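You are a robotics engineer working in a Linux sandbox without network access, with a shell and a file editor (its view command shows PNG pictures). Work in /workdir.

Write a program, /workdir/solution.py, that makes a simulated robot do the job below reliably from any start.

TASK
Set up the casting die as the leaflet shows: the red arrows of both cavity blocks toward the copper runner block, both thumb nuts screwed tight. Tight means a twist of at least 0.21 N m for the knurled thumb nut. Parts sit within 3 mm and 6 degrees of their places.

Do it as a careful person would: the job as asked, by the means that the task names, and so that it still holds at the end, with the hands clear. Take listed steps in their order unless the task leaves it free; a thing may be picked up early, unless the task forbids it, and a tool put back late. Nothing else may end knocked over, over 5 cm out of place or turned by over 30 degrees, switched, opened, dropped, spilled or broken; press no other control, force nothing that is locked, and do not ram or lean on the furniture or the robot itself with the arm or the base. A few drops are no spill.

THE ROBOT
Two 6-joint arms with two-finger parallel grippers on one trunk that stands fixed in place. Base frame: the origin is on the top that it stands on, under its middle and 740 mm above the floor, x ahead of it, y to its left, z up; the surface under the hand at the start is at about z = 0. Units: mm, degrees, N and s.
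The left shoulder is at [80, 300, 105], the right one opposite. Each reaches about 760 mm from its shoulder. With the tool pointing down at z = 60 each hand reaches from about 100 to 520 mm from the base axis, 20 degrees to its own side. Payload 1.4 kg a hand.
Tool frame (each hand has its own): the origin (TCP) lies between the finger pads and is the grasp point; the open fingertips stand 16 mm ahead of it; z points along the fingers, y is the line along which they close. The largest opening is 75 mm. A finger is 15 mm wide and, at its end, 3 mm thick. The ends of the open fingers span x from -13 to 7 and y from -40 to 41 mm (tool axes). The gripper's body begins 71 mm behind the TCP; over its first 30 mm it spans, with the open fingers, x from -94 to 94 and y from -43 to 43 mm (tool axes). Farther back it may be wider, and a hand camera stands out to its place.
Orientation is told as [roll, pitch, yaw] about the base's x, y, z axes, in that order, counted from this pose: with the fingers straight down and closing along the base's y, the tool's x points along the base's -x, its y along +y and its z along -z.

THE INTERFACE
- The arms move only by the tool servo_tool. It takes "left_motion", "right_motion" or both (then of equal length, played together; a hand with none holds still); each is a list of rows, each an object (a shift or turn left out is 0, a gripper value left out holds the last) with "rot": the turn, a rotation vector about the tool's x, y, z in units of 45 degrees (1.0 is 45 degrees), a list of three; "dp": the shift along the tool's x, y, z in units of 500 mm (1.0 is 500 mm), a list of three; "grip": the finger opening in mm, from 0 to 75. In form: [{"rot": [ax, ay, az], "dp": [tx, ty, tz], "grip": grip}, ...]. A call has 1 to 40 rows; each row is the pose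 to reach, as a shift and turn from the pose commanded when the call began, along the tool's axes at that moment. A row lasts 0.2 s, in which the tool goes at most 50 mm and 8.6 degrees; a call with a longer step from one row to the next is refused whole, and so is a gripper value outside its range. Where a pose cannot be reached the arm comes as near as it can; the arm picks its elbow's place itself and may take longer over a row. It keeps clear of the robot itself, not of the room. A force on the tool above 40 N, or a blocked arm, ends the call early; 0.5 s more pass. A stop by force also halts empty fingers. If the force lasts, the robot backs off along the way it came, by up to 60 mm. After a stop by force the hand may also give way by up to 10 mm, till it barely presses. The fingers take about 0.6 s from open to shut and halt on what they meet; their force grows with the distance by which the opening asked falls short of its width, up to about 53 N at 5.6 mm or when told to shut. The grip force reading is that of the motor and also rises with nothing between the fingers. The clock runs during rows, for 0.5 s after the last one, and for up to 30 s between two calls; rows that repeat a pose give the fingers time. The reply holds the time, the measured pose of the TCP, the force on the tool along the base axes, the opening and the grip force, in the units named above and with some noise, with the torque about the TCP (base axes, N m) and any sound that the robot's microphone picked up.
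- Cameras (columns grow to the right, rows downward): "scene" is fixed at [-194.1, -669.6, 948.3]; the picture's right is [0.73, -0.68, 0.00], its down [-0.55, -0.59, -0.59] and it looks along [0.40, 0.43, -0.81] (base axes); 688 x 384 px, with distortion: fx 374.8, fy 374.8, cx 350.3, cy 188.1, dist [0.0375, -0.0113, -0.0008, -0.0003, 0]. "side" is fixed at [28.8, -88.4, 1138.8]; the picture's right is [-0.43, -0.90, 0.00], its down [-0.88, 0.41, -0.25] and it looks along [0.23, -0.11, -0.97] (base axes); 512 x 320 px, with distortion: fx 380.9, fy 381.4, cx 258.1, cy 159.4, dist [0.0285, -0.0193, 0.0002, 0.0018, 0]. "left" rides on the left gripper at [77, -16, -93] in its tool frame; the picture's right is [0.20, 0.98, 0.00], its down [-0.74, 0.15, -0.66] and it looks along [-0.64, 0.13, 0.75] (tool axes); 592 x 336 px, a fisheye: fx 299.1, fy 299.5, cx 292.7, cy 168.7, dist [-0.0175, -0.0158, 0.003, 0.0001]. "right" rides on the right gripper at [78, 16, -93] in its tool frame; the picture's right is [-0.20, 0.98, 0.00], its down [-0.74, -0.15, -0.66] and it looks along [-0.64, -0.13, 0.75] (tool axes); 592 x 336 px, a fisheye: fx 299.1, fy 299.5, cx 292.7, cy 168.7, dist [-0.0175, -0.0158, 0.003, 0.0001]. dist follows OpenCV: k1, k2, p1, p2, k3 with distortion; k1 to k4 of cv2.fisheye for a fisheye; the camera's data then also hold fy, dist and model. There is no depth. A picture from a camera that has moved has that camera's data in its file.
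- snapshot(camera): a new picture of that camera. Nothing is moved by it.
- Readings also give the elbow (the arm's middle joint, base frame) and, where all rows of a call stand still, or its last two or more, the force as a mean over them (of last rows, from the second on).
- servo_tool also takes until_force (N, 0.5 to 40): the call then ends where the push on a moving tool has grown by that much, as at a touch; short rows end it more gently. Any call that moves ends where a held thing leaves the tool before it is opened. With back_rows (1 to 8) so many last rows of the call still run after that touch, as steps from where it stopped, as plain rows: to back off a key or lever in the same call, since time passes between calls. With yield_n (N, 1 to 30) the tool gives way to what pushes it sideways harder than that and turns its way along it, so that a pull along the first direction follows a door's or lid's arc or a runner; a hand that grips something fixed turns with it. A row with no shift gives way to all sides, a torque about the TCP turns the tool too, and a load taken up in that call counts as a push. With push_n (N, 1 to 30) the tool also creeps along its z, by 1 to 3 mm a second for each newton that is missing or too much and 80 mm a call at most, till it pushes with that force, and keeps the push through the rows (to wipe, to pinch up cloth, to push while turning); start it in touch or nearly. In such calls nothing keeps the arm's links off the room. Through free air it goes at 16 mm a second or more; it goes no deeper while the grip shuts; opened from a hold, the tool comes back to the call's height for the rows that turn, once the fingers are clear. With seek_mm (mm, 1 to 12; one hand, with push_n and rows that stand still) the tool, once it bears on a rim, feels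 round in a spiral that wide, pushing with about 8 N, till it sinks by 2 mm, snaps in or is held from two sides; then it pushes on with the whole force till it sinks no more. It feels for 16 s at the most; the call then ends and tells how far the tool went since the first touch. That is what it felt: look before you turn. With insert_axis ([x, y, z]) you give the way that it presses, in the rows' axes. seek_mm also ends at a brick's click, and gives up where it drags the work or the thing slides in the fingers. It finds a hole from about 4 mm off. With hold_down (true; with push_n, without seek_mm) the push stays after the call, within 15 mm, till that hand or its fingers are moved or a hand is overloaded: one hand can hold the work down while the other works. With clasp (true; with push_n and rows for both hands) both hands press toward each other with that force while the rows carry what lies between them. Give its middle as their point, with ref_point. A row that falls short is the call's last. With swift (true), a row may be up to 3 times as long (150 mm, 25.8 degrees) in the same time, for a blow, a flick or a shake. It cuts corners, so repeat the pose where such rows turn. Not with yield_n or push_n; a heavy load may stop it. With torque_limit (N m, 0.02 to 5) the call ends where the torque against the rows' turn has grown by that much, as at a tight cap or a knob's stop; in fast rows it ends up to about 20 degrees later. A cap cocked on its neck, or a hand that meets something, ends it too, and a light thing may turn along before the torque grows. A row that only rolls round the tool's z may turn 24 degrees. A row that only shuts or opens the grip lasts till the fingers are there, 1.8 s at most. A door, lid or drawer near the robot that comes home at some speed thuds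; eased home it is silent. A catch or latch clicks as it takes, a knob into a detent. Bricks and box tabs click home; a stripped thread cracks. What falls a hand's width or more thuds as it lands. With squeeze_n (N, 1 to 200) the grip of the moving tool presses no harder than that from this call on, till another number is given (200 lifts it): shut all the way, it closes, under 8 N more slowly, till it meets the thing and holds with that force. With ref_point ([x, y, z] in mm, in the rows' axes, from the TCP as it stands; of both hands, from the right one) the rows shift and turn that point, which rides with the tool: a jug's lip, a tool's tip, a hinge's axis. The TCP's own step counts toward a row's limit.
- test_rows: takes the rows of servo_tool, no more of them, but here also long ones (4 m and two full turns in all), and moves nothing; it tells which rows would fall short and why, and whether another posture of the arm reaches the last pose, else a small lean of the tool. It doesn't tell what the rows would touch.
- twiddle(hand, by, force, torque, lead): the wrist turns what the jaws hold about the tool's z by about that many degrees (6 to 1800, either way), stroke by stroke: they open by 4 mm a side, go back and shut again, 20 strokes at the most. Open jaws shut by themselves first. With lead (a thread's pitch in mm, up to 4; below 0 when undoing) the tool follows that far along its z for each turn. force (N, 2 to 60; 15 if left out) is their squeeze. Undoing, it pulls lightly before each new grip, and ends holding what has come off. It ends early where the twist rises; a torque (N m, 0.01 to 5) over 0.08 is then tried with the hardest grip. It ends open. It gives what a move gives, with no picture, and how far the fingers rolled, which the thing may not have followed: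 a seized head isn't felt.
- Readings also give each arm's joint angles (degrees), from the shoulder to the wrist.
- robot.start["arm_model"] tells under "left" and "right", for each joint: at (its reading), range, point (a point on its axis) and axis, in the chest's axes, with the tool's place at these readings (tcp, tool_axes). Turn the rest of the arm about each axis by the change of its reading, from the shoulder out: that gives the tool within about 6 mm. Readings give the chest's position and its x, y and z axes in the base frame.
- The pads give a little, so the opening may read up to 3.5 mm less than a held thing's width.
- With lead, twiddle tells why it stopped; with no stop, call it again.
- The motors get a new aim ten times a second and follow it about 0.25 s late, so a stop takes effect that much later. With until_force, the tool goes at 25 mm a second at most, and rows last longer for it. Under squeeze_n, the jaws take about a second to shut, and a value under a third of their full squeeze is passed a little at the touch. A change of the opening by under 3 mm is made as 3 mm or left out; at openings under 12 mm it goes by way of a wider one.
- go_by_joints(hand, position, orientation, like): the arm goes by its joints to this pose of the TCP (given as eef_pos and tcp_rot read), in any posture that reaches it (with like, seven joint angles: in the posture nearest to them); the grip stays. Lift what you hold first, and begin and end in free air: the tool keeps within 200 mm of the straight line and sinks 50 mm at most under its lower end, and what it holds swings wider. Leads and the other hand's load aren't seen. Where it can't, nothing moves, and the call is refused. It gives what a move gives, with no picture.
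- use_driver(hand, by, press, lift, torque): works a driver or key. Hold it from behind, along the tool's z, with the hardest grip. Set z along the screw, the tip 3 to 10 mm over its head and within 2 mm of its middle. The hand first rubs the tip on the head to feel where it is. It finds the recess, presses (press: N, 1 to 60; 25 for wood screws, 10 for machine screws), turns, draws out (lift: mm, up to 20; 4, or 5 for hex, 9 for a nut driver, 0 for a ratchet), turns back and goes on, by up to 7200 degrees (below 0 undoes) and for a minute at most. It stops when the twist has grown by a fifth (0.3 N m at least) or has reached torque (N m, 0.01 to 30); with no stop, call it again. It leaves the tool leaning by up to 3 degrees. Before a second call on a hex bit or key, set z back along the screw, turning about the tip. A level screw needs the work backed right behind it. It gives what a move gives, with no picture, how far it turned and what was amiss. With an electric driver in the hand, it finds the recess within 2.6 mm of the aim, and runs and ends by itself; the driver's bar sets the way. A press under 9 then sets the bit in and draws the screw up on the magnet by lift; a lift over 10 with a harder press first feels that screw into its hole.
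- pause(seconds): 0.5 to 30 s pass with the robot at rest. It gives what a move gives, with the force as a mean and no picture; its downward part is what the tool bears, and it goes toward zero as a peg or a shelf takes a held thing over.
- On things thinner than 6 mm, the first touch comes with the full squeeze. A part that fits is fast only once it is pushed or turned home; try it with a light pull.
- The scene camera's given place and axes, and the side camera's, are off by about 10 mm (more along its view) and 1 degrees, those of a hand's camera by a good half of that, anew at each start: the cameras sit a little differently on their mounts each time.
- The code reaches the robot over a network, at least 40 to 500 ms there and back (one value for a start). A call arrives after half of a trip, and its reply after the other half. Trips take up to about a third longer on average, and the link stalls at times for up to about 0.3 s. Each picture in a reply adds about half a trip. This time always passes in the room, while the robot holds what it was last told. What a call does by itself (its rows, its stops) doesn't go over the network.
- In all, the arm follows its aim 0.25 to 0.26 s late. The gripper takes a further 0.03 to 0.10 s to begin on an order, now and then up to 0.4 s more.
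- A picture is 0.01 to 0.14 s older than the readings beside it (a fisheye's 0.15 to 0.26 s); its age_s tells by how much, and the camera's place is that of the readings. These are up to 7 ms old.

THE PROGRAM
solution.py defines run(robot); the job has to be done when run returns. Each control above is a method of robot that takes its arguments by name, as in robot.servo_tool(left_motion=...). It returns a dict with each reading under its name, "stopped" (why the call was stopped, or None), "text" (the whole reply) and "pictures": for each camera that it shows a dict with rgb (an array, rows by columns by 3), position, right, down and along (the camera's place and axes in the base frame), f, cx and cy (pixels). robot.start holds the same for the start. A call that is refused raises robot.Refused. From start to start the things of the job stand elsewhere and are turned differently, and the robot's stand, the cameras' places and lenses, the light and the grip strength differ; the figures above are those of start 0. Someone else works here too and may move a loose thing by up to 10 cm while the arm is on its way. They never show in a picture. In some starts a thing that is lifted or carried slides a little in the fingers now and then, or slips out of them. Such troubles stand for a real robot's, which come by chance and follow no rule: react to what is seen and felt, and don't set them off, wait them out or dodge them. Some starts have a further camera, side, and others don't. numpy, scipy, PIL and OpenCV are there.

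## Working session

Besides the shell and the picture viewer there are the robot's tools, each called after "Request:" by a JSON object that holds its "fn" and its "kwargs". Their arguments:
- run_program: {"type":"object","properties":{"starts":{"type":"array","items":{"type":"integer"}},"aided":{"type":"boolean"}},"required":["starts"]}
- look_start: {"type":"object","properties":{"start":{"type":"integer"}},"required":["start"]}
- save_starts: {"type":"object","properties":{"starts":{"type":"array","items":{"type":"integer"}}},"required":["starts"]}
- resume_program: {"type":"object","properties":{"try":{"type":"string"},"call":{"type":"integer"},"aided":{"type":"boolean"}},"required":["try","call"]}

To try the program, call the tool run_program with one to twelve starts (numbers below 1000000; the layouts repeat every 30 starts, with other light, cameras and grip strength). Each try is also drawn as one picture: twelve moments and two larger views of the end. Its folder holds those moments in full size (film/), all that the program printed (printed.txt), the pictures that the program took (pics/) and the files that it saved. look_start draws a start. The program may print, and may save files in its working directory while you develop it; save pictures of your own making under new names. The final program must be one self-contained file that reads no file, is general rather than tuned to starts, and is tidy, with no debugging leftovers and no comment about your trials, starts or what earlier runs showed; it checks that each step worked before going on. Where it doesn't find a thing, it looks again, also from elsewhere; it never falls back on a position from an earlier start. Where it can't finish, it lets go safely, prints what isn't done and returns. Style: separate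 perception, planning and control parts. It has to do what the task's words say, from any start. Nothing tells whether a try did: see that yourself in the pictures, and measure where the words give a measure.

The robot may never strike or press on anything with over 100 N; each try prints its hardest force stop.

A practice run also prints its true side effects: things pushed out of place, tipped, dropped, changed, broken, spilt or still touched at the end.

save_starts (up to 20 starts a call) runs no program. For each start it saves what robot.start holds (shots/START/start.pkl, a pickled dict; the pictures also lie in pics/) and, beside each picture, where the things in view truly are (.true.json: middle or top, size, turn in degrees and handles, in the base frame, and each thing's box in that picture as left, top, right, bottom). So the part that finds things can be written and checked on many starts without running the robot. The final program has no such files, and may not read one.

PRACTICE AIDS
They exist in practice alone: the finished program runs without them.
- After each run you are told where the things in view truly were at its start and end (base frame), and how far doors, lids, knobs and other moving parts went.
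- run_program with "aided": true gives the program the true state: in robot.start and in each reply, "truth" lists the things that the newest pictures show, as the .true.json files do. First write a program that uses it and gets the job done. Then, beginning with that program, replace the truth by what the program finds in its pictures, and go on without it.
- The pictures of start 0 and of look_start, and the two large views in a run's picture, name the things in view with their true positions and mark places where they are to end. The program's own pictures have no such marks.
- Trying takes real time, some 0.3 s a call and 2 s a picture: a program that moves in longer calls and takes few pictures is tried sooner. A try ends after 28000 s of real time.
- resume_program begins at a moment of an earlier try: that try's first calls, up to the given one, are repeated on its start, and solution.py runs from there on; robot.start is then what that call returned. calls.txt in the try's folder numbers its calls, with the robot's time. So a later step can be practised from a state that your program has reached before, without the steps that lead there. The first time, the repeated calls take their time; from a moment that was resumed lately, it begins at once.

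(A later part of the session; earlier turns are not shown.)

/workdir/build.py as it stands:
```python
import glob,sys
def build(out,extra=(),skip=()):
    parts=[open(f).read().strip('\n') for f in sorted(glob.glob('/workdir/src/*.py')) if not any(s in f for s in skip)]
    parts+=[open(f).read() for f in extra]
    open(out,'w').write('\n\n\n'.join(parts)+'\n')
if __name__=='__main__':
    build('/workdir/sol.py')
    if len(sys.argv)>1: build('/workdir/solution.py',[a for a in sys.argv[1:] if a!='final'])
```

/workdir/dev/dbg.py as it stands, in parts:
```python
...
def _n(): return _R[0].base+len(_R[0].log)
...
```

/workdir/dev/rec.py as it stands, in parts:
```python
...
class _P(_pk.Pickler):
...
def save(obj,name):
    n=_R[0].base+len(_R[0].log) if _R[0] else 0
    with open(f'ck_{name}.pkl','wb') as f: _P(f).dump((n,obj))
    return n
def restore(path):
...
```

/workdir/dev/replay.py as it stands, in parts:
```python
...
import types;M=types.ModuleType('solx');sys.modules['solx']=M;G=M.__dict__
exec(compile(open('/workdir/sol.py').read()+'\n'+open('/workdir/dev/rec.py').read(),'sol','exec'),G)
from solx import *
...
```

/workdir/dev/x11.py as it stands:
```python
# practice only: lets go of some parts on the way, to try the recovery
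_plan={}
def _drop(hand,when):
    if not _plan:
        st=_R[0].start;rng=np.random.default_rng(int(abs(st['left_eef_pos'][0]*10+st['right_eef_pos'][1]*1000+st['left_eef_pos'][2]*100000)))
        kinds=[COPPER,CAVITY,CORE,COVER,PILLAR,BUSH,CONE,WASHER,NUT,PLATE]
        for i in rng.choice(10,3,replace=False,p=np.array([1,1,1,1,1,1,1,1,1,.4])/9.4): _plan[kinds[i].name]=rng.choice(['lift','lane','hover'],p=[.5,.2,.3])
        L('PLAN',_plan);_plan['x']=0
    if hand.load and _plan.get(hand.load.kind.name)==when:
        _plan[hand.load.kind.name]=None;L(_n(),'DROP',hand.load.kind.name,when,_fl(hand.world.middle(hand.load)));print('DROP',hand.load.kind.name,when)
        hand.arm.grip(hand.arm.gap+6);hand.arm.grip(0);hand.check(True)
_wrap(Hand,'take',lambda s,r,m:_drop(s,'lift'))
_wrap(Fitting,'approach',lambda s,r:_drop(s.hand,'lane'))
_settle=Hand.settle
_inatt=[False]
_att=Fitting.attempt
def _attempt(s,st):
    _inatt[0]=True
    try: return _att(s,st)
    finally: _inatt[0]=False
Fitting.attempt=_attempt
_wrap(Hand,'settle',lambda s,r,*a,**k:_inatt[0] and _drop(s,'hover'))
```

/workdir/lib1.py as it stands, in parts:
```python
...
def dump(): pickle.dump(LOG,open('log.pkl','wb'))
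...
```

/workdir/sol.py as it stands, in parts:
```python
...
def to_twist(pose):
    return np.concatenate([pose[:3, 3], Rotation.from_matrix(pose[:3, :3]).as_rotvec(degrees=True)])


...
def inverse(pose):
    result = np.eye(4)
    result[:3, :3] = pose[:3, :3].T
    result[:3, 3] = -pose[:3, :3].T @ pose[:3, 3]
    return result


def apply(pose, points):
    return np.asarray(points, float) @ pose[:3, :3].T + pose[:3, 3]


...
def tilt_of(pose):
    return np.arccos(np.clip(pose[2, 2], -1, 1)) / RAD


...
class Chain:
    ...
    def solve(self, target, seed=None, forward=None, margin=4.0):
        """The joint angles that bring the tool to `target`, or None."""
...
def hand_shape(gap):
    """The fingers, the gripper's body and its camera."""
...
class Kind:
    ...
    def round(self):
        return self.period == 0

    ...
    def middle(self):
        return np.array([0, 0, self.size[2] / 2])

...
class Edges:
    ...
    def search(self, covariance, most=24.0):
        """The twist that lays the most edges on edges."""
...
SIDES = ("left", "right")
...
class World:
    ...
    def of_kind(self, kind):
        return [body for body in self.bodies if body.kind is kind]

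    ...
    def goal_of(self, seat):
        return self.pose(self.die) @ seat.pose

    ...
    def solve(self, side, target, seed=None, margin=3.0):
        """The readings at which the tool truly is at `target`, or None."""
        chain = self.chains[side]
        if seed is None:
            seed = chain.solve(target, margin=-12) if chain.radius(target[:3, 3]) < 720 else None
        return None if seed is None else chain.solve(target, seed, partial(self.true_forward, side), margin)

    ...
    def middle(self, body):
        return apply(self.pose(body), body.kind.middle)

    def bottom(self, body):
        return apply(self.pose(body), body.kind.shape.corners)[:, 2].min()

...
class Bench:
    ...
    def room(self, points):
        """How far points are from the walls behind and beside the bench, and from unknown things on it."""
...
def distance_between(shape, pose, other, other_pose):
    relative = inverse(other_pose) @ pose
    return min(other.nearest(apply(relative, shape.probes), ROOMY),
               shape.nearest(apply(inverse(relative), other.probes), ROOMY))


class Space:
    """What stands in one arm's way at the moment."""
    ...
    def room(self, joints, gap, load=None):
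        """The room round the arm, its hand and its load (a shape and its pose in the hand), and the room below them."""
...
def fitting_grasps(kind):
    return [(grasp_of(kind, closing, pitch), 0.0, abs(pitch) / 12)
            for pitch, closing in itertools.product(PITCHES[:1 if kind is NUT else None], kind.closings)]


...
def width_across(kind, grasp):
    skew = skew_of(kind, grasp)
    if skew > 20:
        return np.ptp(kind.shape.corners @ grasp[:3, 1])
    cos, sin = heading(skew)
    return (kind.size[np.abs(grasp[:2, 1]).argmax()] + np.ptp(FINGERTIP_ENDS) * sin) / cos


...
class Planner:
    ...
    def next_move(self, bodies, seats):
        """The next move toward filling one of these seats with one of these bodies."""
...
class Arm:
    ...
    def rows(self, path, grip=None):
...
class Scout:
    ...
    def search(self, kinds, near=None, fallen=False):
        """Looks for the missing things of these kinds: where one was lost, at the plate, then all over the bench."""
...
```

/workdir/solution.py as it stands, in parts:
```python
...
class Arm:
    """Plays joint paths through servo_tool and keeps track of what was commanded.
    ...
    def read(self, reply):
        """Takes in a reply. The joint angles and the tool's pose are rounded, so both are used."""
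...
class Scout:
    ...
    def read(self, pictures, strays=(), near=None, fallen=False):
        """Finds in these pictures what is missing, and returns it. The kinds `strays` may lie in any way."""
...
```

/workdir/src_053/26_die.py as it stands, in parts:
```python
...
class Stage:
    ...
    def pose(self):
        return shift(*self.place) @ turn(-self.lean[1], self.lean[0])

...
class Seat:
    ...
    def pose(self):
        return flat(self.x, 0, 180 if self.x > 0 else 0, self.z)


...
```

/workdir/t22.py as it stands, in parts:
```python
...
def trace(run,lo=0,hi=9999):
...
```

```bash
cd /workdir; export OMP_NUM_THREADS=1; python3 - <<'E'
s=open('dev/rec.py').read()
s=s.replace("    with open(f'ck_{name}.pkl','wb') as f: _P(f).dump((n,obj))\n","    f=_io.BytesIO();_P(f).dump((n,obj));open(f'ck_{name}.pkl','wb').write(_zl.compress(f.getvalue(),1))\n")
open('dev/rec.py','w').write(s)
open('dev/cap.py','w').write('''class _Cap(Exception): pass
_cc=Arm.call
def _capped(s,*a,**k):
    if _n()>3700: raise _Cap('cap')
    return _cc(s,*a,**k)
Arm.call=_capped
''')
E
cat dev/noscrew.py; python3 build.py dev/rec.py dev/dbg.py dev/noscrew.py dev/x11.py dev/cap.py; python3 -c "
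import ast;ast.parse(open('solution.py').read())"; python3 lint.py | grep -v foreign; cp -r src src_054; df -h . | tail -1
```

```text
Screwing.run_down=Screwing.snug=Screwing.tighten=lambda s:None
def _screw(s,seat,action):
    if action is Screwing.run_down and s.nuts[seat].at_nut: L('  sweep',len(s.nuts[seat].sweep()[0]));s.nuts[seat].leave()
Job.screw=_screw
undefined set()
unused {'run'}
attrs never read set()
long 0 lines 3261
/dev/vda        252G   34G   48G  42% /
```

Request:
{"fn": "run_program", "kwargs": {"starts": [276,278,279,280,282,289,293,294,297,299]}}

```text
start 276: the program ran to its end; ended at 4974 s after 2886 calls; force stops 0; side effects: none; picture: runs/054_start276/film.png
truly, at the start (base frame, mm): copper runner block middle [344.0, 334.0, 19.0], turned -2.0 degrees; cavity block middle [143.0, 120.0, 10.0], turned 85.0 degrees; slot core middle [547.0, 302.0, 10.0], turned 1.0 degrees; cover block middle [186.0, 244.0, 6.0], turned 108.0 degrees; thick washer middle [325.0, 449.0, 6.0], turned -119.0 degrees; cavity block middle [437.0, -224.0, 10.0], turned -39.0 degrees; slot core middle [185.0, -40.0, 10.0], turned -36.0 degrees; cover block middle [261.0, -173.0, 6.0], turned -28.0 degrees; thick washer middle [354.0, -217.0, 6.0], turned 162.0 degrees; guide pillar middle [222.0, -409.0, 35.0], turned -86.0 degrees; guide pillar middle [272.0, -405.0, 35.0], turned -86.0 degrees; clamp plate middle [428.0, 95.0, 6.0], turned -107.0 degrees; sprue bush middle [503.0, -334.0, 12.0], turned -23.0 degrees; pouring cone middle [404.0, -26.0, 30.0], turned -164.0 degrees; knurled thumb nut middle [408.0, 282.0, 7.0], turned 128.0 degrees; knurled thumb nut middle [155.0, -228.0, 7.0], turned -177.0 degrees
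truly, at the end (base frame, mm): copper runner block middle [285.0, 40.0, 29.0], turned -90.0 degrees; cavity block middle [285.0, 90.0, 26.0], turned -90.0 degrees; slot core middle [285.0, -10.0, 38.0], turned -90.0 degrees; cover block middle [284.0, 90.0, 42.0], turned -90.0 degrees; thick washer middle [285.0, 137.0, 66.0], turned 163.0 degrees; cavity block middle [285.0, -9.0, 26.0], turned 90.0 degrees; slot core middle [285.0, 90.0, 38.0], turned 90.0 degrees; cover block middle [285.0, -10.0, 42.0], turned 90.0 degrees; thick washer middle [285.0, -57.0, 66.0], turned 89.0 degrees; guide pillar middle [285.0, 160.0, 37.0], turned 6.0 degrees; clamp plate middle [284.0, 39.0, 54.0], turned -90.0 degrees; sprue bush middle [284.0, 40.0, 60.0], turned 39.0 degrees; pouring cone middle [285.0, 40.0, 82.0], turned 17.0 degrees; knurled thumb nut middle [285.0, 137.0, 86.0], turned 70.0 degrees; knurled thumb nut middle [285.0, -57.0, 86.0], turned -6.0 degrees; wooden pin stand middle [306.0, -403.0, 11.0], turned -85.0 degrees
DROP copper runner block lift
Trouble: the copper runner block slipped out of the hand
  at 130
Trouble: the cavity block slipped out of the hand
  at 259
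Trouble: the cover block slipped out of the hand
  at 1059
Trouble: the left hand doesn't get to the cover block
  at 1372
Trouble: the left hand doesn't get to the cover block
  at 1429
DROP guide pillar hover
Trouble: the guide pillar slipped out of the hand
  at 1641
Trouble: the fingers closed to 0.0 mm on the guide pillar
  at 1838
Trouble: the guide pillar doesn't go in
  at 2110
DROP thick washer lane
Trouble: the thick washer slipped out of the hand
  at 2709
Not done: thumb nut not tight, thumb nut not tight
cpu 368 calls 2886

start 278: the program ran to its end; ended at 2721 s after 2577 calls; force stops 0; side effects: none; picture: runs/054_start278/film.png
truly, at the start (base frame, mm): copper runner block middle [216.0, 659.0, 19.0], turned 43.0 degrees; cavity block middle [132.0, 441.0, 10.0], turned -85.0 degrees; slot core middle [332.0, 409.0, 10.0], turned 35.0 degrees; cover block middle [395.0, 591.0, 6.0], turned -127.0 degrees; thick washer middle [181.0, 169.0, 6.0], turned 0.0 degrees; cavity block middle [207.0, -254.0, 10.0], turned 48.0 degrees; slot core middle [360.0, 42.0, 10.0], turned -143.0 degrees; cover block middle [269.0, 44.0, 6.0], turned -50.0 degrees; thick washer middle [481.0, -251.0, 6.0], turned -38.0 degrees; guide pillar middle [148.0, -69.0, 35.0], turned -115.0 degrees; guide pillar middle [193.0, -90.0, 35.0], turned -115.0 degrees; clamp plate middle [454.0, 304.0, 6.0], turned -86.0 degrees; sprue bush middle [421.0, 203.0, 12.0], turned 86.0 degrees; pouring cone middle [125.0, -4.0, 18.0], turned -128.0 degrees; knurled thumb nut middle [229.0, 443.0, 7.0], turned 143.0 degrees; knurled thumb nut middle [408.0, -108.0, 7.0], turned 111.0 degrees
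truly, at the end (base frame, mm): copper runner block middle [285.0, 240.0, 29.0], turned -90.0 degrees; cavity block middle [285.0, 191.0, 26.0], turned 90.0 degrees; slot core middle [284.0, 191.0, 38.0], turned -90.0 degrees; cover block middle [285.0, 290.0, 42.0], turned 90.0 degrees; thick washer middle [284.0, 335.0, 91.0], turned 177.0 degrees; cavity block middle [285.0, 289.0, 26.0], turned -90.0 degrees; slot core middle [285.0, 290.0, 38.0], turned -90.0 degrees; cover block middle [284.0, 191.0, 42.0], turned -90.0 degrees; thick washer middle [285.0, 144.0, 66.0], turned 15.0 degrees; guide pillar middle [285.0, 360.0, 37.0], turned 89.0 degrees; guide pillar middle [285.0, 120.0, 37.0], turned 121.0 degrees; clamp plate middle [284.0, 239.0, 54.0], turned 90.0 degrees; sprue bush middle [285.0, 240.0, 60.0], turned 169.0 degrees; pouring cone middle [285.0, 240.0, 82.0], turned -84.0 degrees; knurled thumb nut middle [229.0, 443.0, 7.0], turned 143.0 degrees; knurled thumb nut middle [408.0, -108.0, 7.0], turned 111.0 degrees
DROP copper runner block lift
Trouble: the copper runner block slipped out of the hand
  at 133
DROP cavity block lane
Trouble: the cavity block slipped out of the hand
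  at 363
DROP thick washer hover
Trouble: the thick washer slipped out of the hand
  at 2196
Stopped: no thick washer is found
Not done: thick washer not in place, thumb nut not in place, thumb nut not in place, thumb nut not tight, thumb nut not tight
cpu 291 calls 2577

start 279: the program ran to its end; ended at 863 s after 955 calls; force stops 0; side effects: none; picture: runs/054_start279/film.png
truly, at the start (base frame, mm): copper runner block middle [519.0, 413.0, 19.0], turned 158.0 degrees; cavity block middle [174.0, 228.0, 10.0], turned -89.0 degrees; slot core middle [489.0, 278.0, 10.0], turned 91.0 degrees; cover block middle [221.0, 425.0, 6.0], turned 151.0 degrees; thick washer middle [123.0, 385.0, 6.0], turned -154.0 degrees; cavity block middle [163.0, 39.0, 10.0], turned -162.0 degrees; slot core middle [189.0, -365.0, 10.0], turned 3.0 degrees; cover block middle [522.0, -138.0, 6.0], turned -109.0 degrees; thick washer middle [153.0, -108.0, 6.0], turned -167.0 degrees; guide pillar middle [245.0, -265.0, 35.0], turned -90.0 degrees; guide pillar middle [295.0, -265.0, 35.0], turned -90.0 degrees; clamp plate middle [410.0, 206.0, 6.0], turned -80.0 degrees; sprue bush middle [476.0, -257.0, 12.0], turned 155.0 degrees; pouring cone middle [304.0, -159.0, 18.0], turned 110.0 degrees; knurled thumb nut middle [348.0, 447.0, 7.0], turned 152.0 degrees; knurled thumb nut middle [62.0, -95.0, 7.0], turned -35.0 degrees
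truly, at the end (base frame, mm): copper runner block middle [285.0, 140.0, 29.0], turned -90.0 degrees; cavity block middle [285.0, 189.0, 26.0], turned -90.0 degrees; slot core middle [489.0, 278.0, 10.0], turned 91.0 degrees; cover block middle [221.0, 425.0, 6.0], turned 151.0 degrees; thick washer middle [123.0, 385.0, 6.0], turned -154.0 degrees; cavity block middle [285.0, 90.0, 26.0], turned 90.0 degrees; slot core middle [284.0, 90.0, 44.0], turned -86.0 degrees; cover block middle [522.0, -138.0, 6.0], turned -109.0 degrees; thick washer middle [153.0, -108.0, 6.0], turned -167.0 degrees; guide pillar middle [245.0, -265.0, 35.0], turned -90.0 degrees; guide pillar middle [295.0, -265.0, 35.0], turned -90.0 degrees; clamp plate middle [410.0, 206.0, 6.0], turned -80.0 degrees; sprue bush middle [476.0, -257.0, 12.0], turned 155.0 degrees; pouring cone middle [304.0, -159.0, 18.0], turned 110.0 degrees; knurled thumb nut middle [348.0, 447.0, 7.0], turned 152.0 degrees; knurled thumb nut middle [62.0, -95.0, 7.0], turned -35.0 degrees
DROP slot core hover
Trouble: the slot core slipped out of the hand
  at 928
Trouble: no way is found to take the slot core to its place
  at 939
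Trouble: no way is found to take the slot core to its place
  at 946
Trouble: no way is found to take the slot core to its place
Stopped: no way is found to take the slot core to its place
Not done: slot core not in place, slot core not in place, cover block not in place, cover block not in place, guide pillar not in place, guide pillar not in place, clamp plate not in place, sprue bush not in place, pouring cone not in place, thick washer not in place, thick washer not in place, thumb nut not in place, thumb nut not in place, thumb nut not tight, thumb nut not tight
cpu 87 calls 955

start 280: the program ran to its end; ended at 3266 s after 3701 calls; force stops 0; side effects: sd nut0 is still touched; picture: runs/054_start280/film.png
truly, at the start (base frame, mm): copper runner block middle [296.0, 239.0, 19.0], turned 153.0 degrees; cavity block middle [145.0, 23.0, 10.0], turned 178.0 degrees; slot core middle [1.0, 225.0, 10.0], turned -59.0 degrees; cover block middle [349.0, 131.0, 6.0], turned 3.0 degrees; thick washer middle [215.0, 11.0, 6.0], turned -87.0 degrees; cavity block middle [369.0, -429.0, 10.0], turned 135.0 degrees; slot core middle [384.0, -300.0, 10.0], turned 82.0 degrees; cover block middle [8.0, -112.0, 6.0], turned 19.0 degrees; thick washer middle [28.0, -499.0, 6.0], turned 48.0 degrees; guide pillar middle [157.0, -630.0, 35.0], turned -76.0 degrees; guide pillar middle [206.0, -619.0, 35.0], turned -76.0 degrees; clamp plate middle [326.0, -88.0, 6.0], turned -90.0 degrees; sprue bush middle [258.0, -649.0, 12.0], turned 149.0 degrees; pouring cone middle [250.0, -441.0, 18.0], turned 82.0 degrees; knurled thumb nut middle [-63.0, -52.0, 7.0], turned 5.0 degrees; knurled thumb nut middle [310.0, -522.0, 7.0], turned -173.0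 degrees
truly, at the end (base frame, mm): copper runner block middle [185.0, -160.0, 29.0], turned -90.0 degrees; cavity block middle [185.0, -209.0, 26.0], turned 90.0 degrees; slot core middle [185.0, -110.0, 38.0], turned -90.0 degrees; cover block middle [185.0, -110.0, 42.0], turned -90.0 degrees; thick washer middle [186.0, -63.0, 66.0], turned -131.0 degrees; cavity block middle [185.0, -110.0, 26.0], turned -90.0 degrees; slot core middle [184.0, -209.0, 38.0], turned -90.0 degrees; cover block middle [185.0, -209.0, 42.0], turned -90.0 degrees; thick washer middle [185.0, -256.0, 66.0], turned -148.0 degrees; guide pillar middle [185.0, -280.0, 37.0], turned -75.0 degrees; guide pillar middle [185.0, -40.0, 37.0], turned 30.0 degrees; clamp plate middle [184.0, -159.0, 54.0], turned -90.0 degrees; sprue bush middle [185.0, -158.0, 60.0], turned -78.0 degrees; pouring cone middle [185.0, -159.0, 82.0], turned 158.0 degrees; knurled thumb nut middle [185.0, -256.0, 118.0], turned -116.0 degrees; knurled thumb nut middle [185.0, -63.0, 86.0], turned -37.0 degrees
6
DROP pouring cone hover
Trouble: the pouring cone slipped out of the hand
  at 3075
Trouble: the right arm was stopped: stopped in row 2 (right hand): the held thing left the tool; the commanded pose is now the measured one
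  at 3091
Traceback (most recent call last):
  File "solution.py", line 3305, in run
    try: _run(r)
         ~~~~^^^
  File "solution.py", line 3254, in run
    action()
    ~~~~~~^^
  File "solution.py", line 3109, in do
    self.work()
    ~~~~~~~~~^^
  File "solution.py", line 3113, in work
    self.persist(self.fill, seats)
    ~~~~~~~~~~~~^^^^^^^^^^^^^^^^^^
  File "solution.py", line 3126, in persist
    return action(*arguments)
  File "solution.py", line 3182, in fill
    self.try_move(self.planner.next_move(on_the_die or bodies, free), seats)
    ~~~~~~~~~~~~~^^^^^^^^^^^^^^^^^^^^^^^^^^^^^^^^^^^^^^^^^^^^^^^^^^^^^^^^^^^
  File "solution.py", line 3189, in try_move
    self.carry_out(move, seats)
    ~~~~~~~~~~~~~~^^^^^^^^^^^^^
  File "solution.py", line 3209, in carry_out
    fitting.insert()
    ~~~~~~~~~~~~~~^^
  File "solution.py", line 2741, in insert
    if self.attempt(stages):
       ~~~~~~~~~~~~^^^^^^^^
  File "solution.py", line 3404, in _attempt
    try: return _att(s,st)
                ~~~~^^^^^^
  File "solution.py", line 3315, in g
    r=f(s,*a,**k);after(s,r,*a,**k);return r
  File "solution.py", line 2720, in attempt
    hand.ease(self.tool_for(shift(*self.seat.lane[-1])), stride=3, fading=0)
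    ~~~~~~~~~^^^^^^^^^^^^^^^^^^^^^^^^^^^^^^^^^^^^^^^^^^^^^^^^^^^^^^^^^^^^^^^
  File "solution.py", line 3315, in g
    r=f(s,*a,**k);after(s,r,*a,**k);return r
  File "solution.py", line 2574, in ease
    self.check(self.arm.creep(corners, **manner))
               ~~~~~~~~~~~~~~^^^^^^^^^^^^^^^^^^^
  File "solution.py", line 2466, in creep
    return self.play_any((path + tremor for tremor in tremors), goal, push, grip, **options)
           ~~~~~~~~~~~~~^^^^^^^^^^^^^^^^^^^^^^^^^^^^^^^^^^^^^^^^^^^^^^^^^^^^^^^^^^^^^^^^^^^^
  File "solution.py", line 2437, in play_any
    return self.play(path, grip, **options)
           ~~~~~~~~~^^^^^^^^^^^^^^^^^^^^^^^
  File "solution.py", line 2419, in play
    self.call("servo_tool", **{f"{self.side}_motion": self.rows(piece, grip)}, **options)
    ~~~~~~~~~^^^^^^^^^^^^^^^^^^^^^^^^^^^^^^^^^^^^^^^^^^^^^^^^^^^^^^^^^^^^^^^^^^^^^^^^^^^^
  File "solution.py", line 3414, in _capped
    if _n()>3700: raise _Cap('cap')
                  ^^^^^^^^^^^^^^^^^
<run_path>._Cap: cap
cpu 221 calls 3701

start 282: the program ran to its end; ended at 1172 s after 1454 calls; force stops 0; side effects: none; picture: runs/054_start282/film.png
truly, at the start (base frame, mm): copper runner block middle [311.0, 314.0, 19.0], turned -144.0 degrees; cavity block middle [139.0, 401.0, 10.0], turned 31.0 degrees; slot core middle [464.0, -54.0, 10.0], turned 69.0 degrees; cover block middle [168.0, 69.0, 6.0], turned 119.0 degrees; thick washer middle [157.0, 210.0, 6.0], turned -168.0 degrees; cavity block middle [149.0, -56.0, 10.0], turned 62.0 degrees; slot core middle [571.0, -243.0, 10.0], turned 55.0 degrees; cover block middle [464.0, -382.0, 6.0], turned 167.0 degrees; thick washer middle [28.0, -140.0, 6.0], turned -86.0 degrees; guide pillar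 middle [203.0, -388.0, 35.0], turned -109.0 degrees; guide pillar middle [250.0, -404.0, 35.0], turned -109.0 degrees; clamp plate middle [397.0, -7.0, 6.0], turned -88.0 degrees; sprue bush middle [500.0, -274.0, 12.0], turned 174.0 degrees; pouring cone middle [247.0, -224.0, 18.0], turned -44.0 degrees; knurled thumb nut middle [379.0, 356.0, 7.0], turned -150.0 degrees; knurled thumb nut middle [372.0, -278.0, 7.0], turned -6.0 degrees
truly, at the end (base frame, mm): copper runner block middle [285.0, 40.0, 29.0], turned -90.0 degrees; cavity block middle [285.0, 89.0, 26.0], turned -90.0 degrees; slot core middle [290.0, 90.0, 44.0], turned -85.0 degrees; cover block middle [168.0, 69.0, 6.0], turned 119.0 degrees; thick washer middle [157.0, 210.0, 6.0], turned -168.0 degrees; cavity block middle [285.0, -9.0, 26.0], turned 90.0 degrees; slot core middle [571.0, -243.0, 10.0], turned 55.0 degrees; cover block middle [464.0, -382.0, 6.0], turned 167.0 degrees; thick washer middle [28.0, -140.0, 6.0], turned -86.0 degrees; guide pillar middle [203.0, -388.0, 35.0], turned -109.0 degrees; guide pillar middle [250.0, -404.0, 35.0], turned -109.0 degrees; clamp plate middle [397.0, -7.0, 6.0], turned -88.0 degrees; sprue bush middle [500.0, -274.0, 12.0], turned 174.0 degrees; pouring cone middle [247.0, -224.0, 18.0], turned -44.0 degrees; knurled thumb nut middle [379.0, 356.0, 7.0], turned -150.0 degrees; knurled thumb nut middle [372.0, -278.0, 7.0], turned -6.0 degrees
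DROP slot core lane
Trouble: the slot core slipped out of the hand
  at 1434
Trouble: no way is found to take the slot core to its place
  at 1441
Trouble: no way is found to take the slot core to its place
  at 1447
Trouble: no way is found to take the slot core to its place
Stopped: no way is found to take the slot core to its place
Not done: slot core not in place, slot core not in place, cover block not in place, cover block not in place, guide pillar not in place, guide pillar not in place, clamp plate not in place, sprue bush not in place, pouring cone not in place, thick washer not in place, thick washer not in place, thumb nut not in place, thumb nut not in place, thumb nut not tight, thumb nut not tight
cpu 97 calls 1454

start 289: the program ran to its end; ended at 3173 s after 3003 calls; force stops 0; side effects: none; picture: runs/054_start289/film.png
truly, at the start (base frame, mm): copper runner block middle [262.0, 216.0, 19.0], turned -66.0 degrees; cavity block middle [367.0, 236.0, 10.0], turned -103.0 degrees; slot core middle [135.0, 32.0, 10.0], turned -128.0 degrees; cover block middle [326.0, 347.0, 6.0], turned 65.0 degrees; thick washer middle [286.0, 277.0, 6.0], turned 149.0 degrees; cavity block middle [176.0, -473.0, 10.0], turned 164.0 degrees; slot core middle [144.0, -33.0, 10.0], turned 15.0 degrees; cover block middle [61.0, -102.0, 6.0], turned -36.0 degrees; thick washer middle [378.0, 54.0, 6.0], turned -122.0 degrees; guide pillar middle [286.0, -430.0, 35.0], turned -72.0 degrees; guide pillar middle [334.0, -414.0, 35.0], turned -72.0 degrees; clamp plate middle [438.0, 26.0, 6.0], turned -91.0 degrees; sprue bush middle [360.0, -172.0, 12.0], turned -150.0 degrees; pouring cone middle [482.0, -282.0, 18.0], turned 63.0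 degrees; knurled thumb nut middle [407.0, 402.0, 7.0], turned -86.0 degrees; knurled thumb nut middle [245.0, -134.0, 7.0], turned -56.0 degrees
truly, at the end (base frame, mm): copper runner block middle [285.0, 40.0, 29.0], turned -90.0 degrees; cavity block middle [285.0, -9.0, 26.0], turned 90.0 degrees; slot core middle [285.0, -9.0, 38.0], turned -90.0 degrees; cover block middle [285.0, 90.0, 42.0], turned -90.0 degrees; thick washer middle [285.0, -57.0, 66.0], turned -169.0 degrees; cavity block middle [285.0, 90.0, 26.0], turned -90.0 degrees; slot core middle [285.0, 90.0, 38.0], turned 90.0 degrees; cover block middle [285.0, -10.0, 42.0], turned -90.0 degrees; thick washer middle [285.0, 136.0, 66.0], turned -119.0 degrees; guide pillar middle [285.0, 160.0, 37.0], turned -30.0 degrees; guide pillar middle [285.0, -80.0, 37.0], turned -120.0 degrees; clamp plate middle [284.0, 41.0, 54.0], turned -90.0 degrees; sprue bush middle [284.0, 40.0, 60.0], turned -57.0 degrees; pouring cone middle [284.0, 40.0, 82.0], turned 109.0 degrees; knurled thumb nut middle [285.0, 137.0, 86.0], turned -144.0 degrees; knurled thumb nut middle [285.0, -57.0, 86.0], turned -57.0 degrees
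DROP cavity block lane
Trouble: the cavity block slipped out of the hand
  at 299
Trouble: the cavity block slipped out of the hand
  at 1353
DROP cover block lane
Trouble: the cover block slipped out of the hand
  at 2170
DROP thick washer lift
Trouble: the thick washer slipped out of the hand
  at 2791
Not done: thumb nut not tight, thumb nut not tight
cpu 229 calls 3003

start 293: the program ran to its end; ended at 3420 s after 2750 calls; force stops 0; side effects: none; picture: runs/054_start293/film.png
truly, at the start (base frame, mm): copper runner block middle [355.0, 391.0, 19.0], turned 2.0 degrees; cavity block middle [209.0, 206.0, 10.0], turned -115.0 degrees; slot core middle [-18.0, 93.0, 10.0], turned 107.0 degrees; cover block middle [339.0, 273.0, 6.0], turned 64.0 degrees; thick washer middle [129.0, 265.0, 6.0], turned 17.0 degrees; cavity block middle [121.0, -60.0, 10.0], turned 146.0 degrees; slot core middle [367.0, -239.0, 10.0], turned 136.0 degrees; cover block middle [-34.0, -363.0, 6.0], turned 97.0 degrees; thick washer middle [524.0, -247.0, 6.0], turned 25.0 degrees; guide pillar middle [250.0, -428.0, 35.0], turned -94.0 degrees; guide pillar middle [300.0, -431.0, 35.0], turned -94.0 degrees; clamp plate middle [366.0, -3.0, 6.0], turned -102.0 degrees; sprue bush middle [146.0, -224.0, 12.0], turned 11.0 degrees; pouring cone middle [345.0, -332.0, 18.0], turned -85.0 degrees; knurled thumb nut middle [157.0, 73.0, 7.0], turned -91.0 degrees; knurled thumb nut middle [90.0, -143.0, 7.0], turned 160.0 degrees
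truly, at the end (base frame, mm): copper runner block middle [235.0, -10.0, 29.0], turned -90.0 degrees; cavity block middle [235.0, 40.0, 26.0], turned -90.0 degrees; slot core middle [235.0, 40.0, 38.0], turned 90.0 degrees; cover block middle [235.0, 40.0, 42.0], turned -90.0 degrees; thick washer middle [235.0, 87.0, 66.0], turned 1.0 degrees; cavity block middle [235.0, -59.0, 26.0], turned 90.0 degrees; slot core middle [235.0, -60.0, 38.0], turned -90.0 degrees; cover block middle [234.0, -59.0, 42.0], turned -90.0 degrees; thick washer middle [234.0, -107.0, 66.0], turned -90.0 degrees; guide pillar middle [235.0, -130.0, 37.0], turned -170.0 degrees; guide pillar middle [235.0, 110.0, 37.0], turned -28.0 degrees; clamp plate middle [234.0, -11.0, 54.0], turned -90.0 degrees; sprue bush middle [234.0, -10.0, 60.0], turned 59.0 degrees; pouring cone middle [234.0, -11.0, 82.0], turned -25.0 degrees; knurled thumb nut middle [235.0, -107.0, 86.0], turned 135.0 degrees; knurled thumb nut middle [235.0, 87.0, 86.0], turned 68.0 degrees
DROP cavity block lift
Trouble: the cavity block slipped out of the hand
  at 391
Trouble: the right arm fell short of a pose
  at 1449
DROP guide pillar hover
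Trouble: the guide pillar slipped out of the hand
  at 1766
DROP sprue bush lane
Trouble: the sprue bush slipped out of the hand
  at 2110
Not done: thumb nut not tight, thumb nut not tight
cpu 205 calls 2750

start 294: the program ran to its end; ended at 2462 s after 1908 calls; force stops 0; side effects: none; picture: runs/054_start294/film.png
truly, at the start (base frame, mm): copper runner block middle [427.0, 219.0, 19.0], turned 81.0 degrees; cavity block middle [160.0, 8.0, 10.0], turned 12.0 degrees; slot core middle [314.0, 166.0, 10.0], turned 4.0 degrees; cover block middle [519.0, 251.0, 6.0], turned -150.0 degrees; thick washer middle [212.0, 317.0, 6.0], turned 114.0 degrees; cavity block middle [407.0, -275.0, 10.0], turned 4.0 degrees; slot core middle [368.0, -132.0, 10.0], turned 47.0 degrees; cover block middle [394.0, -449.0, 6.0], turned 55.0 degrees; thick washer middle [153.0, -195.0, 6.0], turned 135.0 degrees; guide pillar middle [146.0, -525.0, 35.0], turned -53.0 degrees; guide pillar middle [186.0, -495.0, 35.0], turned -53.0 degrees; clamp plate middle [452.0, -49.0, 6.0], turned 93.0 degrees; sprue bush middle [196.0, -347.0, 12.0], turned 1.0 degrees; pouring cone middle [406.0, -376.0, 18.0], turned -87.0 degrees; knurled thumb nut middle [218.0, 114.0, 7.0], turned -35.0 degrees; knurled thumb nut middle [43.0, -131.0, 7.0], turned 144.0 degrees
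truly, at the end (base frame, mm): copper runner block middle [285.0, -60.0, 29.0], turned 90.0 degrees; cavity block middle [285.0, -11.0, 26.0], turned -90.0 degrees; slot core middle [284.0, -11.0, 38.0], turned -90.0 degrees; cover block middle [284.0, -10.0, 42.0], turned 90.0 degrees; thick washer middle [286.0, 37.0, 66.0], turned 166.0 degrees; cavity block middle [285.0, -109.0, 26.0], turned 90.0 degrees; slot core middle [285.0, -109.0, 38.0], turned 90.0 degrees; cover block middle [285.0, -110.0, 42.0], turned -90.0 degrees; thick washer middle [285.0, -157.0, 66.0], turned -17.0 degrees; guide pillar middle [285.0, 60.0, 37.0], turned 102.0 degrees; guide pillar middle [285.0, -180.0, 37.0], turned -75.0 degrees; clamp plate middle [284.0, -60.0, 54.0], turned 90.0 degrees; sprue bush middle [284.0, -60.0, 60.0], turned 9.0 degrees; pouring cone middle [283.0, -59.0, 82.0], turned 78.0 degrees; knurled thumb nut middle [285.0, -157.0, 86.0], turned -155.0 degrees; knurled thumb nut middle [285.0, 37.0, 86.0], turned 33.0 degrees
Trouble: the copper runner block slipped out of the hand
  at 177
DROP copper runner block hover
Trouble: the copper runner block slipped out of the hand
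  at 206
Trouble: the cavity block isn't where it was
  at 483
DROP sprue bush lane
Trouble: the sprue bush slipped out of the hand
  at 1409
DROP thick washer lane
Trouble: the thick washer slipped out of the hand
  at 1678
Not done: thumb nut not tight, thumb nut not tight
cpu 173 calls 1908

start 297: the program ran to its end; ended at 3614 s after 2397 calls; force stops 0; side effects: none; picture: runs/054_start297/film.png
truly, at the start (base frame, mm): copper runner block middle [279.0, 397.0, 19.0], turned -141.0 degrees; cavity block middle [101.0, 144.0, 10.0], turned -78.0 degrees; slot core middle [374.0, 418.0, 10.0], turned -77.0 degrees; cover block middle [308.0, 236.0, 6.0], turned -97.0 degrees; thick washer middle [514.0, 417.0, 6.0], turned -114.0 degrees; cavity block middle [336.0, -289.0, 10.0], turned -160.0 degrees; slot core middle [192.0, -105.0, 10.0], turned 162.0 degrees; cover block middle [111.0, -146.0, 6.0], turned 87.0 degrees; thick washer middle [353.0, -447.0, 6.0], turned -171.0 degrees; guide pillar middle [252.0, -374.0, 35.0], turned -89.0 degrees; guide pillar middle [302.0, -372.0, 35.0], turned -89.0 degrees; clamp plate middle [385.0, 25.0, 6.0], turned 95.0 degrees; sprue bush middle [251.0, -214.0, 12.0], turned -39.0 degrees; pouring cone middle [342.0, -206.0, 18.0], turned -111.0 degrees; knurled thumb nut middle [405.0, 314.0, 7.0], turned -73.0 degrees; knurled thumb nut middle [496.0, -188.0, 7.0], turned 6.0 degrees
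truly, at the end (base frame, mm): copper runner block middle [285.0, 40.0, 29.0], turned -90.0 degrees; cavity block middle [285.0, 89.0, 26.0], turned -90.0 degrees; slot core middle [285.0, 89.0, 38.0], turned -90.0 degrees; cover block middle [284.0, 90.0, 42.0], turned 90.0 degrees; thick washer middle [286.0, 137.0, 66.0], turned -82.0 degrees; cavity block middle [285.0, -10.0, 26.0], turned 90.0 degrees; slot core middle [284.0, -9.0, 38.0], turned -90.0 degrees; cover block middle [284.0, -9.0, 42.0], turned 90.0 degrees; thick washer middle [285.0, -57.0, 66.0], turned 165.0 degrees; guide pillar middle [285.0, -80.0, 37.0], turned -150.0 degrees; guide pillar middle [285.0, 160.0, 37.0], turned -60.0 degrees; clamp plate middle [285.0, 39.0, 54.0], turned 90.0 degrees; sprue bush middle [284.0, 39.0, 60.0], turned -116.0 degrees; pouring cone middle [284.0, 39.0, 82.0], turned -79.0 degrees; knurled thumb nut middle [285.0, 137.0, 86.0], turned 36.0 degrees; knurled thumb nut middle [285.0, -57.0, 86.0], turned 123.0 degrees
DROP cavity block lift
Trouble: the cavity block slipped out of the hand
  at 291
DROP slot core lift
Trouble: the slot core slipped out of the hand
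  at 1019
Trouble: the slot core slipped out of the hand
  at 1037
DROP cover block lift
Trouble: the cover block slipped out of the hand
  at 1352
Trouble: the thumb nut slipped out of the hand
  at 2144
Trouble: the thumb nut slipped out of the hand
  at 2247
Not done: thumb nut not tight, thumb nut not tight
cpu 216 calls 2397

start 299: the program ran to its end; ended at 2955 s after 2350 calls; force stops 0; side effects: none; picture: runs/054_start299/film.png
truly, at the start (base frame, mm): copper runner block middle [263.0, 404.0, 19.0], turned -119.0 degrees; cavity block middle [179.0, 219.0, 10.0], turned -88.0 degrees; slot core middle [434.0, 390.0, 10.0], turned -55.0 degrees; cover block middle [392.0, 539.0, 6.0], turned -20.0 degrees; thick washer middle [370.0, 392.0, 6.0], turned -104.0 degrees; cavity block middle [112.0, 72.0, 10.0], turned -40.0 degrees; slot core middle [114.0, -160.0, 10.0], turned 13.0 degrees; cover block middle [395.0, -52.0, 6.0], turned 157.0 degrees; thick washer middle [134.0, -6.0, 6.0], turned -48.0 degrees; guide pillar middle [271.0, -325.0, 35.0], turned -68.0 degrees; guide pillar middle [318.0, -307.0, 35.0], turned -68.0 degrees; clamp plate middle [403.0, 190.0, 6.0], turned 84.0 degrees; sprue bush middle [372.0, -193.0, 12.0], turned 96.0 degrees; pouring cone middle [408.0, 128.0, 30.0], turned 145.0 degrees; knurled thumb nut middle [278.0, 525.0, 7.0], turned -145.0 degrees; knurled thumb nut middle [485.0, -172.0, 7.0], turned 78.0 degrees
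truly, at the end (base frame, mm): copper runner block middle [285.0, 140.0, 29.0], turned -90.0 degrees; cavity block middle [285.0, 91.0, 26.0], turned 90.0 degrees; slot core middle [285.0, 190.0, 38.0], turned -90.0 degrees; cover block middle [285.0, 190.0, 42.0], turned -90.0 degrees; thick washer middle [285.0, 43.0, 66.0], turned 179.0 degrees; cavity block middle [285.0, 189.0, 26.0], turned -90.0 degrees; slot core middle [284.0, 91.0, 38.0], turned -90.0 degrees; cover block middle [284.0, 92.0, 42.0], turned 90.0 degrees; thick washer middle [285.0, 237.0, 66.0], turned -32.0 degrees; guide pillar middle [284.0, 260.0, 37.0], turned 30.0 degrees; guide pillar middle [284.0, 20.0, 37.0], turned -121.0 degrees; clamp plate middle [284.0, 139.0, 54.0], turned 90.0 degrees; sprue bush middle [284.0, 139.0, 60.0], turned 171.0 degrees; pouring cone middle [283.0, 139.0, 82.0], turned -171.0 degrees; knurled thumb nut middle [285.0, 237.0, 86.0], turned 110.0 degrees; knurled thumb nut middle [285.0, 43.0, 86.0], turned -43.0 degrees
DROP cavity block lane
Trouble: the cavity block slipped out of the hand
  at 437
DROP cover block lift
Trouble: the cover block slipped out of the hand
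  at 1396
DROP pouring cone hover
Trouble: the pouring cone slipped out of the hand
  at 1996
Not done: thumb nut not tight, thumb nut not tight
cpu 186 calls 2350
```

```bash
cd /workdir; export OMP_NUM_THREADS=1; tail -9 runs/054_start279/trace.txt | cut -c1-200; tail -8 runs/054_start282/trace.txt| cut -c1-200; ls runs/054_start279 runs/054_start282 | grep -E "ck_(9[0-9][0-9]|14[0-9][0-9])"; cat src/26_die.py; cat > t108.py <<'E'
from dev.replay import *
np.set_printoptions(precision=1,suppress=True,linewidth=220)
run,ck=sys.argv[1:3];r,job=at(run,ck);W=job.world;P=job.planner;P.hampering=lambda *a:0.
seats=W.free_seats;kind=seats[0].kind
for b in W.of_kind(kind):
    if b.fitted or W.bottom(b)<8: continue
    print(b.kind.name,W.middle(b),tilt_of(W.pose(b)),[to_twist(inverse(W.goal_of(s))@W.pose(b)) for s in seats])
    for side in SIDES:
        sp=Space(W,P.bench,side,b,P.parked)
        for g,_,_ in fitting_grasps(kind)[:6]:
            tool=W.pose(b)@g;j=W.solve(side,tool)
            if j is None: continue
            gap=width_across(kind,g)+11;hs=hand_shape(2*round(gap/2))
            print(side,round(180-tilt_of(g)),round(gap),np.round(sp.room(j,gap),1),[(o.kind.name,round(d,1)) for o in W.bodies if o is not b and (d:=distance_between(hs,tool,o.kind.shape,W.pose(o)))<4],round(P.bench.room(apply(tool,hs.probes))))
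    try: m=P.next_move([b],seats);print(m.side,m.cost,m.seat)
    except Trouble as t: print(t)
E
python3 t108.py 054_start279 939
```

```text
  909 look 1 / 1 0.64/1.00   gap 57.1 w 0.0
  919 look 6 / 6 0.67/0.61 0.72/0.63  [1.4 2.7 39.7 1.1 -0.3 -0.0] gap 36.7 w 0.9
926 DROP slot core hover [282.4 87.8 58.6]
928 TROUBLE the slot core slipped out of the hand
  939 READ 3 True [('slot core', '[282.5 86.2 44.3]', 24)]
939 TROUBLE no way is found to take the slot core to its place
  946 READ 3 True [('slot core', '[282.1 86.3 45.4]', 24)]
946 TROUBLE no way is found to take the slot core to its place
  953 READ 3 True [('slot core', '[282.8 86.4 44.9]', 25)]
  1431 look 5 / 5 0.71/0.47 0.61/0.38  [0.1 -4.0 37.9 -0.2 -0.4 0.3] gap 14.6 w 0.9
1432 DROP slot core lane [283.3 94.1 74.5]
1434 TROUBLE the slot core slipped out of the hand
  1441 READ 3 True [('slot core', '[290.1 94.4 44.1]', 68)]
1441 TROUBLE no way is found to take the slot core to its place
  1447 READ 3 True [('slot core', '[289.7 94.3 43.7]', 66)]
1447 TROUBLE no way is found to take the slot core to its place
  1453 READ 3 True [('slot core', '[289.5 94.3 43.9]', 69)]
ck_939.pkl
ck_946.pkl
ck_953.pkl
ck_1441.pkl
ck_1447.pkl
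ck_1453.pkl
# ======================================================================================
# Models: the die
# ======================================================================================


@dataclass
class Stage:
    """A moment of fitting a part, told in the frame of its seat."""
    place: tuple
    lean: tuple = (0, 0)         # how far its sides toward x and y are lowered, in degrees
    push: tuple = (0, 0, 0)
    stay: int = 0
    ceiling: float = np.inf      # a part that is still higher than this afterwards is caught on something

    @property
    def pose(self):
        return shift(*self.place) @ turn(-self.lean[1], self.lean[0])

    def mapped(self, matrix, lean_share):
        return replace(self, place=(*matrix @ self.place[:2], self.place[2]), lean=lean_share * matrix @ self.lean,
                       push=(*matrix @ self.push[:2], self.push[2]))


def entry(height, lean, slide, back=2.0):
    """The fits are close and have no lead-in. So the part comes down leaning and a little short of its
    place, its low edge dips in, and it is slid on till the walls have lined it up."""
    return [Stage((*-back * np.sign(slide), height - 3.5), lean, stay=1),
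            Stage((0, 0, height - 2), lean, (*slide, -2.5), 6)]


def upright(height, slide=(0, 0)):
    return [Stage((0, 0, height), (0, 0), (*slide, -2.5), 2, height + 3.5)]


def home(ceiling=1.8):
    return [Stage((0, 0, 0), (0, 0), (0, 0, -5), 4, ceiling)]


def centred():
    """The end of a loose fit, where nothing but the hand keeps the part in the middle."""
    return home(np.inf) + [Stage((0, 0, 0), (0, 0), (0, 0, -0.7), 4, 3)]


EITHER_SIDE = [np.diag([1, y]) for y in (1, -1)]
ANY_CORNER = [np.diag([x, y]) for x in (1, -1) for y in (1, -1)]
ANY_WAY = [turn(z=angle)[:2, :2] for angle in range(0, 360, 45)]


@dataclass(eq=False)
class Seat:
    """A part's place on the bolster. Its x points toward the middle of the die."""
    kind: Kind
    x: float
    z: float
    lane: list                   # points that lead down to just over the die
    stages: list
    variants: list               # the mirrorings and turns in which the stages can be played
    body: object = None

    @property
    def pose(self):
        return flat(self.x, 0, 180 if self.x > 0 else 0, self.z)


def leaflet():
    """The steps of the leaflet after the bolster, each with the seats that it fills."""
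    def pair(kind, x, *more):
        return [Seat(kind, x, *more), Seat(kind, -x, *more)]

    against_copper = [Stage((0, -2, 11), (0, 5), (1, 0, 0), 2), Stage((0, -2, 5), (0, 5), (1, 0, -1.5)),
                      Stage((0, 0, 4), (0, 5), (0.7, 2, -2.5), 6)]
    onto_stud = entry(30, (-12, 0), (1.0, 0), 2.0) + upright(24, (0.5, 0))
    return [
        [Seat(COPPER, 0, 10, [(0, 0, 40), (0, 0, 22)],
              entry(12, (8, 5), (0.5, 2)) + entry(6, (8, 1), (2, 0.5), 1.0) + upright(1, (1, 0)) + home(), ANY_CORNER)],
        pair(CAVITY, 49.5, 16, [(14, 0, 56), (-4, 0, 44), (-4, 0, 17)],
             against_copper + upright(1) + home(), EITHER_SIDE),
        pair(CORE, 49.5, 28, [(0, 0, 38), (0, 0, 18)],
             entry(5.8, (4, 10), (1.3, 1.3), 1.5) + upright(1, (0.5, 0.5)) + home(), ANY_CORNER),
        pair(COVER, 49.5, 36, [(9, 0, 34), (0, 0, 22)],
             [Stage((-0.5, 0, 9), (-3.5, 0), (0, 0, -2), 4)] + home(), EITHER_SIDE[:1]),
        pair(PILLAR, PILLAR_X, 6, [(-10, 0, 42), (0, 0, 26)],
             entry(16, (10, 0), (1.0, 0), 2.0) + upright(10, (0.5, 0)) + home(4), ANY_WAY),
        [Seat(PLATE, 0, 48, [(0, 0, 62), (0, 0, 52)],
              entry(42, (0, -9), (0, 2), 1.5) + upright(34, (0, 0.7)) + upright(15) + home(), EITHER_SIDE)],
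        [Seat(BUSH, 0, 48, [(0, 0, 45), (0, 0, 21)],
              entry(12, (8, 0), (0.7, 0), 1.0) + upright(5) + centred(), ANY_WAY)],
        [Seat(CONE, 0, 65, [(0, 0, 38), (0, 0, 17)],
              entry(7, (6, 0), (0.7, 0), 1.0) + upright(1) + centred(), ANY_WAY)],
        pair(WASHER, STUD_X, 60, [(0, 0, 50), (0, 0, 39)], onto_stud + centred(), ANY_WAY),
        pair(NUT, STUD_X, 72, [(0, 0, 38), (0, 0, 27)],
             entry(18, (-10, 0), (1.0, 0), 2.0) + upright(12) + upright(6.5), ANY_WAY),
    ]
slot core [282.5  86.2  44.3] 24.45592154278041 [array([ 101.8,    2.4,    7.5,   14.5,   34. , -170.1]), array([ -2.8,  -2.4,   7.5, -22.6,   9.6,   6. ])]
left 10 48 [ 2.4 38.4] [('cavity block', np.float64(2.4))] 221
right 0 26 [ 2. 38.] [('cavity block', np.float64(2.0))] 213
right 0 48 [ 2.2 38.2] [('cavity block', np.float64(2.2))] 220
right 10 26 [ 2.8 39.2] [('cavity block', np.float64(2.8))] 212
right 10 48 [ 3.3 39.3] [('cavity block', np.float64(3.3))] 207
right 10 48 [ 2.4 38.4] [('cavity block', np.float64(2.4))] 221
no way is found to take the slot core to its place
```

```bash
cd /workdir; python3 - <<'E'
import glob,re,collections
C=collections.Counter();rows=[]
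for f in sorted(glob.glob('runs/0[45]*/trace.txt')):
    L=open(f).read().split('\n')
    for i,l in enumerate(L):
        if 'TROUBLE' in l and ('slipped' in l or 'left the tool' in l):
            j=max(k for k in range(i) if 'TAKE' in L[k]) if any('TAKE' in x for x in L[:i]) else 0
            seg=L[j:i]
            if any('DROP' in x for x in seg) or any('TROUBLE' in x for x in seg): continue
            offs=[x for x in seg if 'look' in x and '[' in x];st=[x for x in seg if 'stage' in x]
            ph='stage' if st else 'hover' if len(offs)>1 else 'lane' if offs else 'lift/fly'
            nxt=next((x for x in L[i:i+8] if 'READ' in x and "('" in x),'')
            m=re.search(r"\('(.*?)', '\[(.*?)\]', (\d+)",nxt)
            C[ph]+=1
            if ph!='lift/fly' or (m and float(m[2].split()[2])>22): rows.append((f[5:-10],ph,l.split('the ')[1][:14],m and (m[2],m[3])))
print(C)
for r in rows: print(*r)
E
```

```text
Counter({'lift/fly': 28, 'hover': 1})
047_start131 hover cover block sl ('280.2 137.7 20.7', '1')
053_start250 lift/fly thick washer s ('181.7 -66.4 66.2', '3')
```

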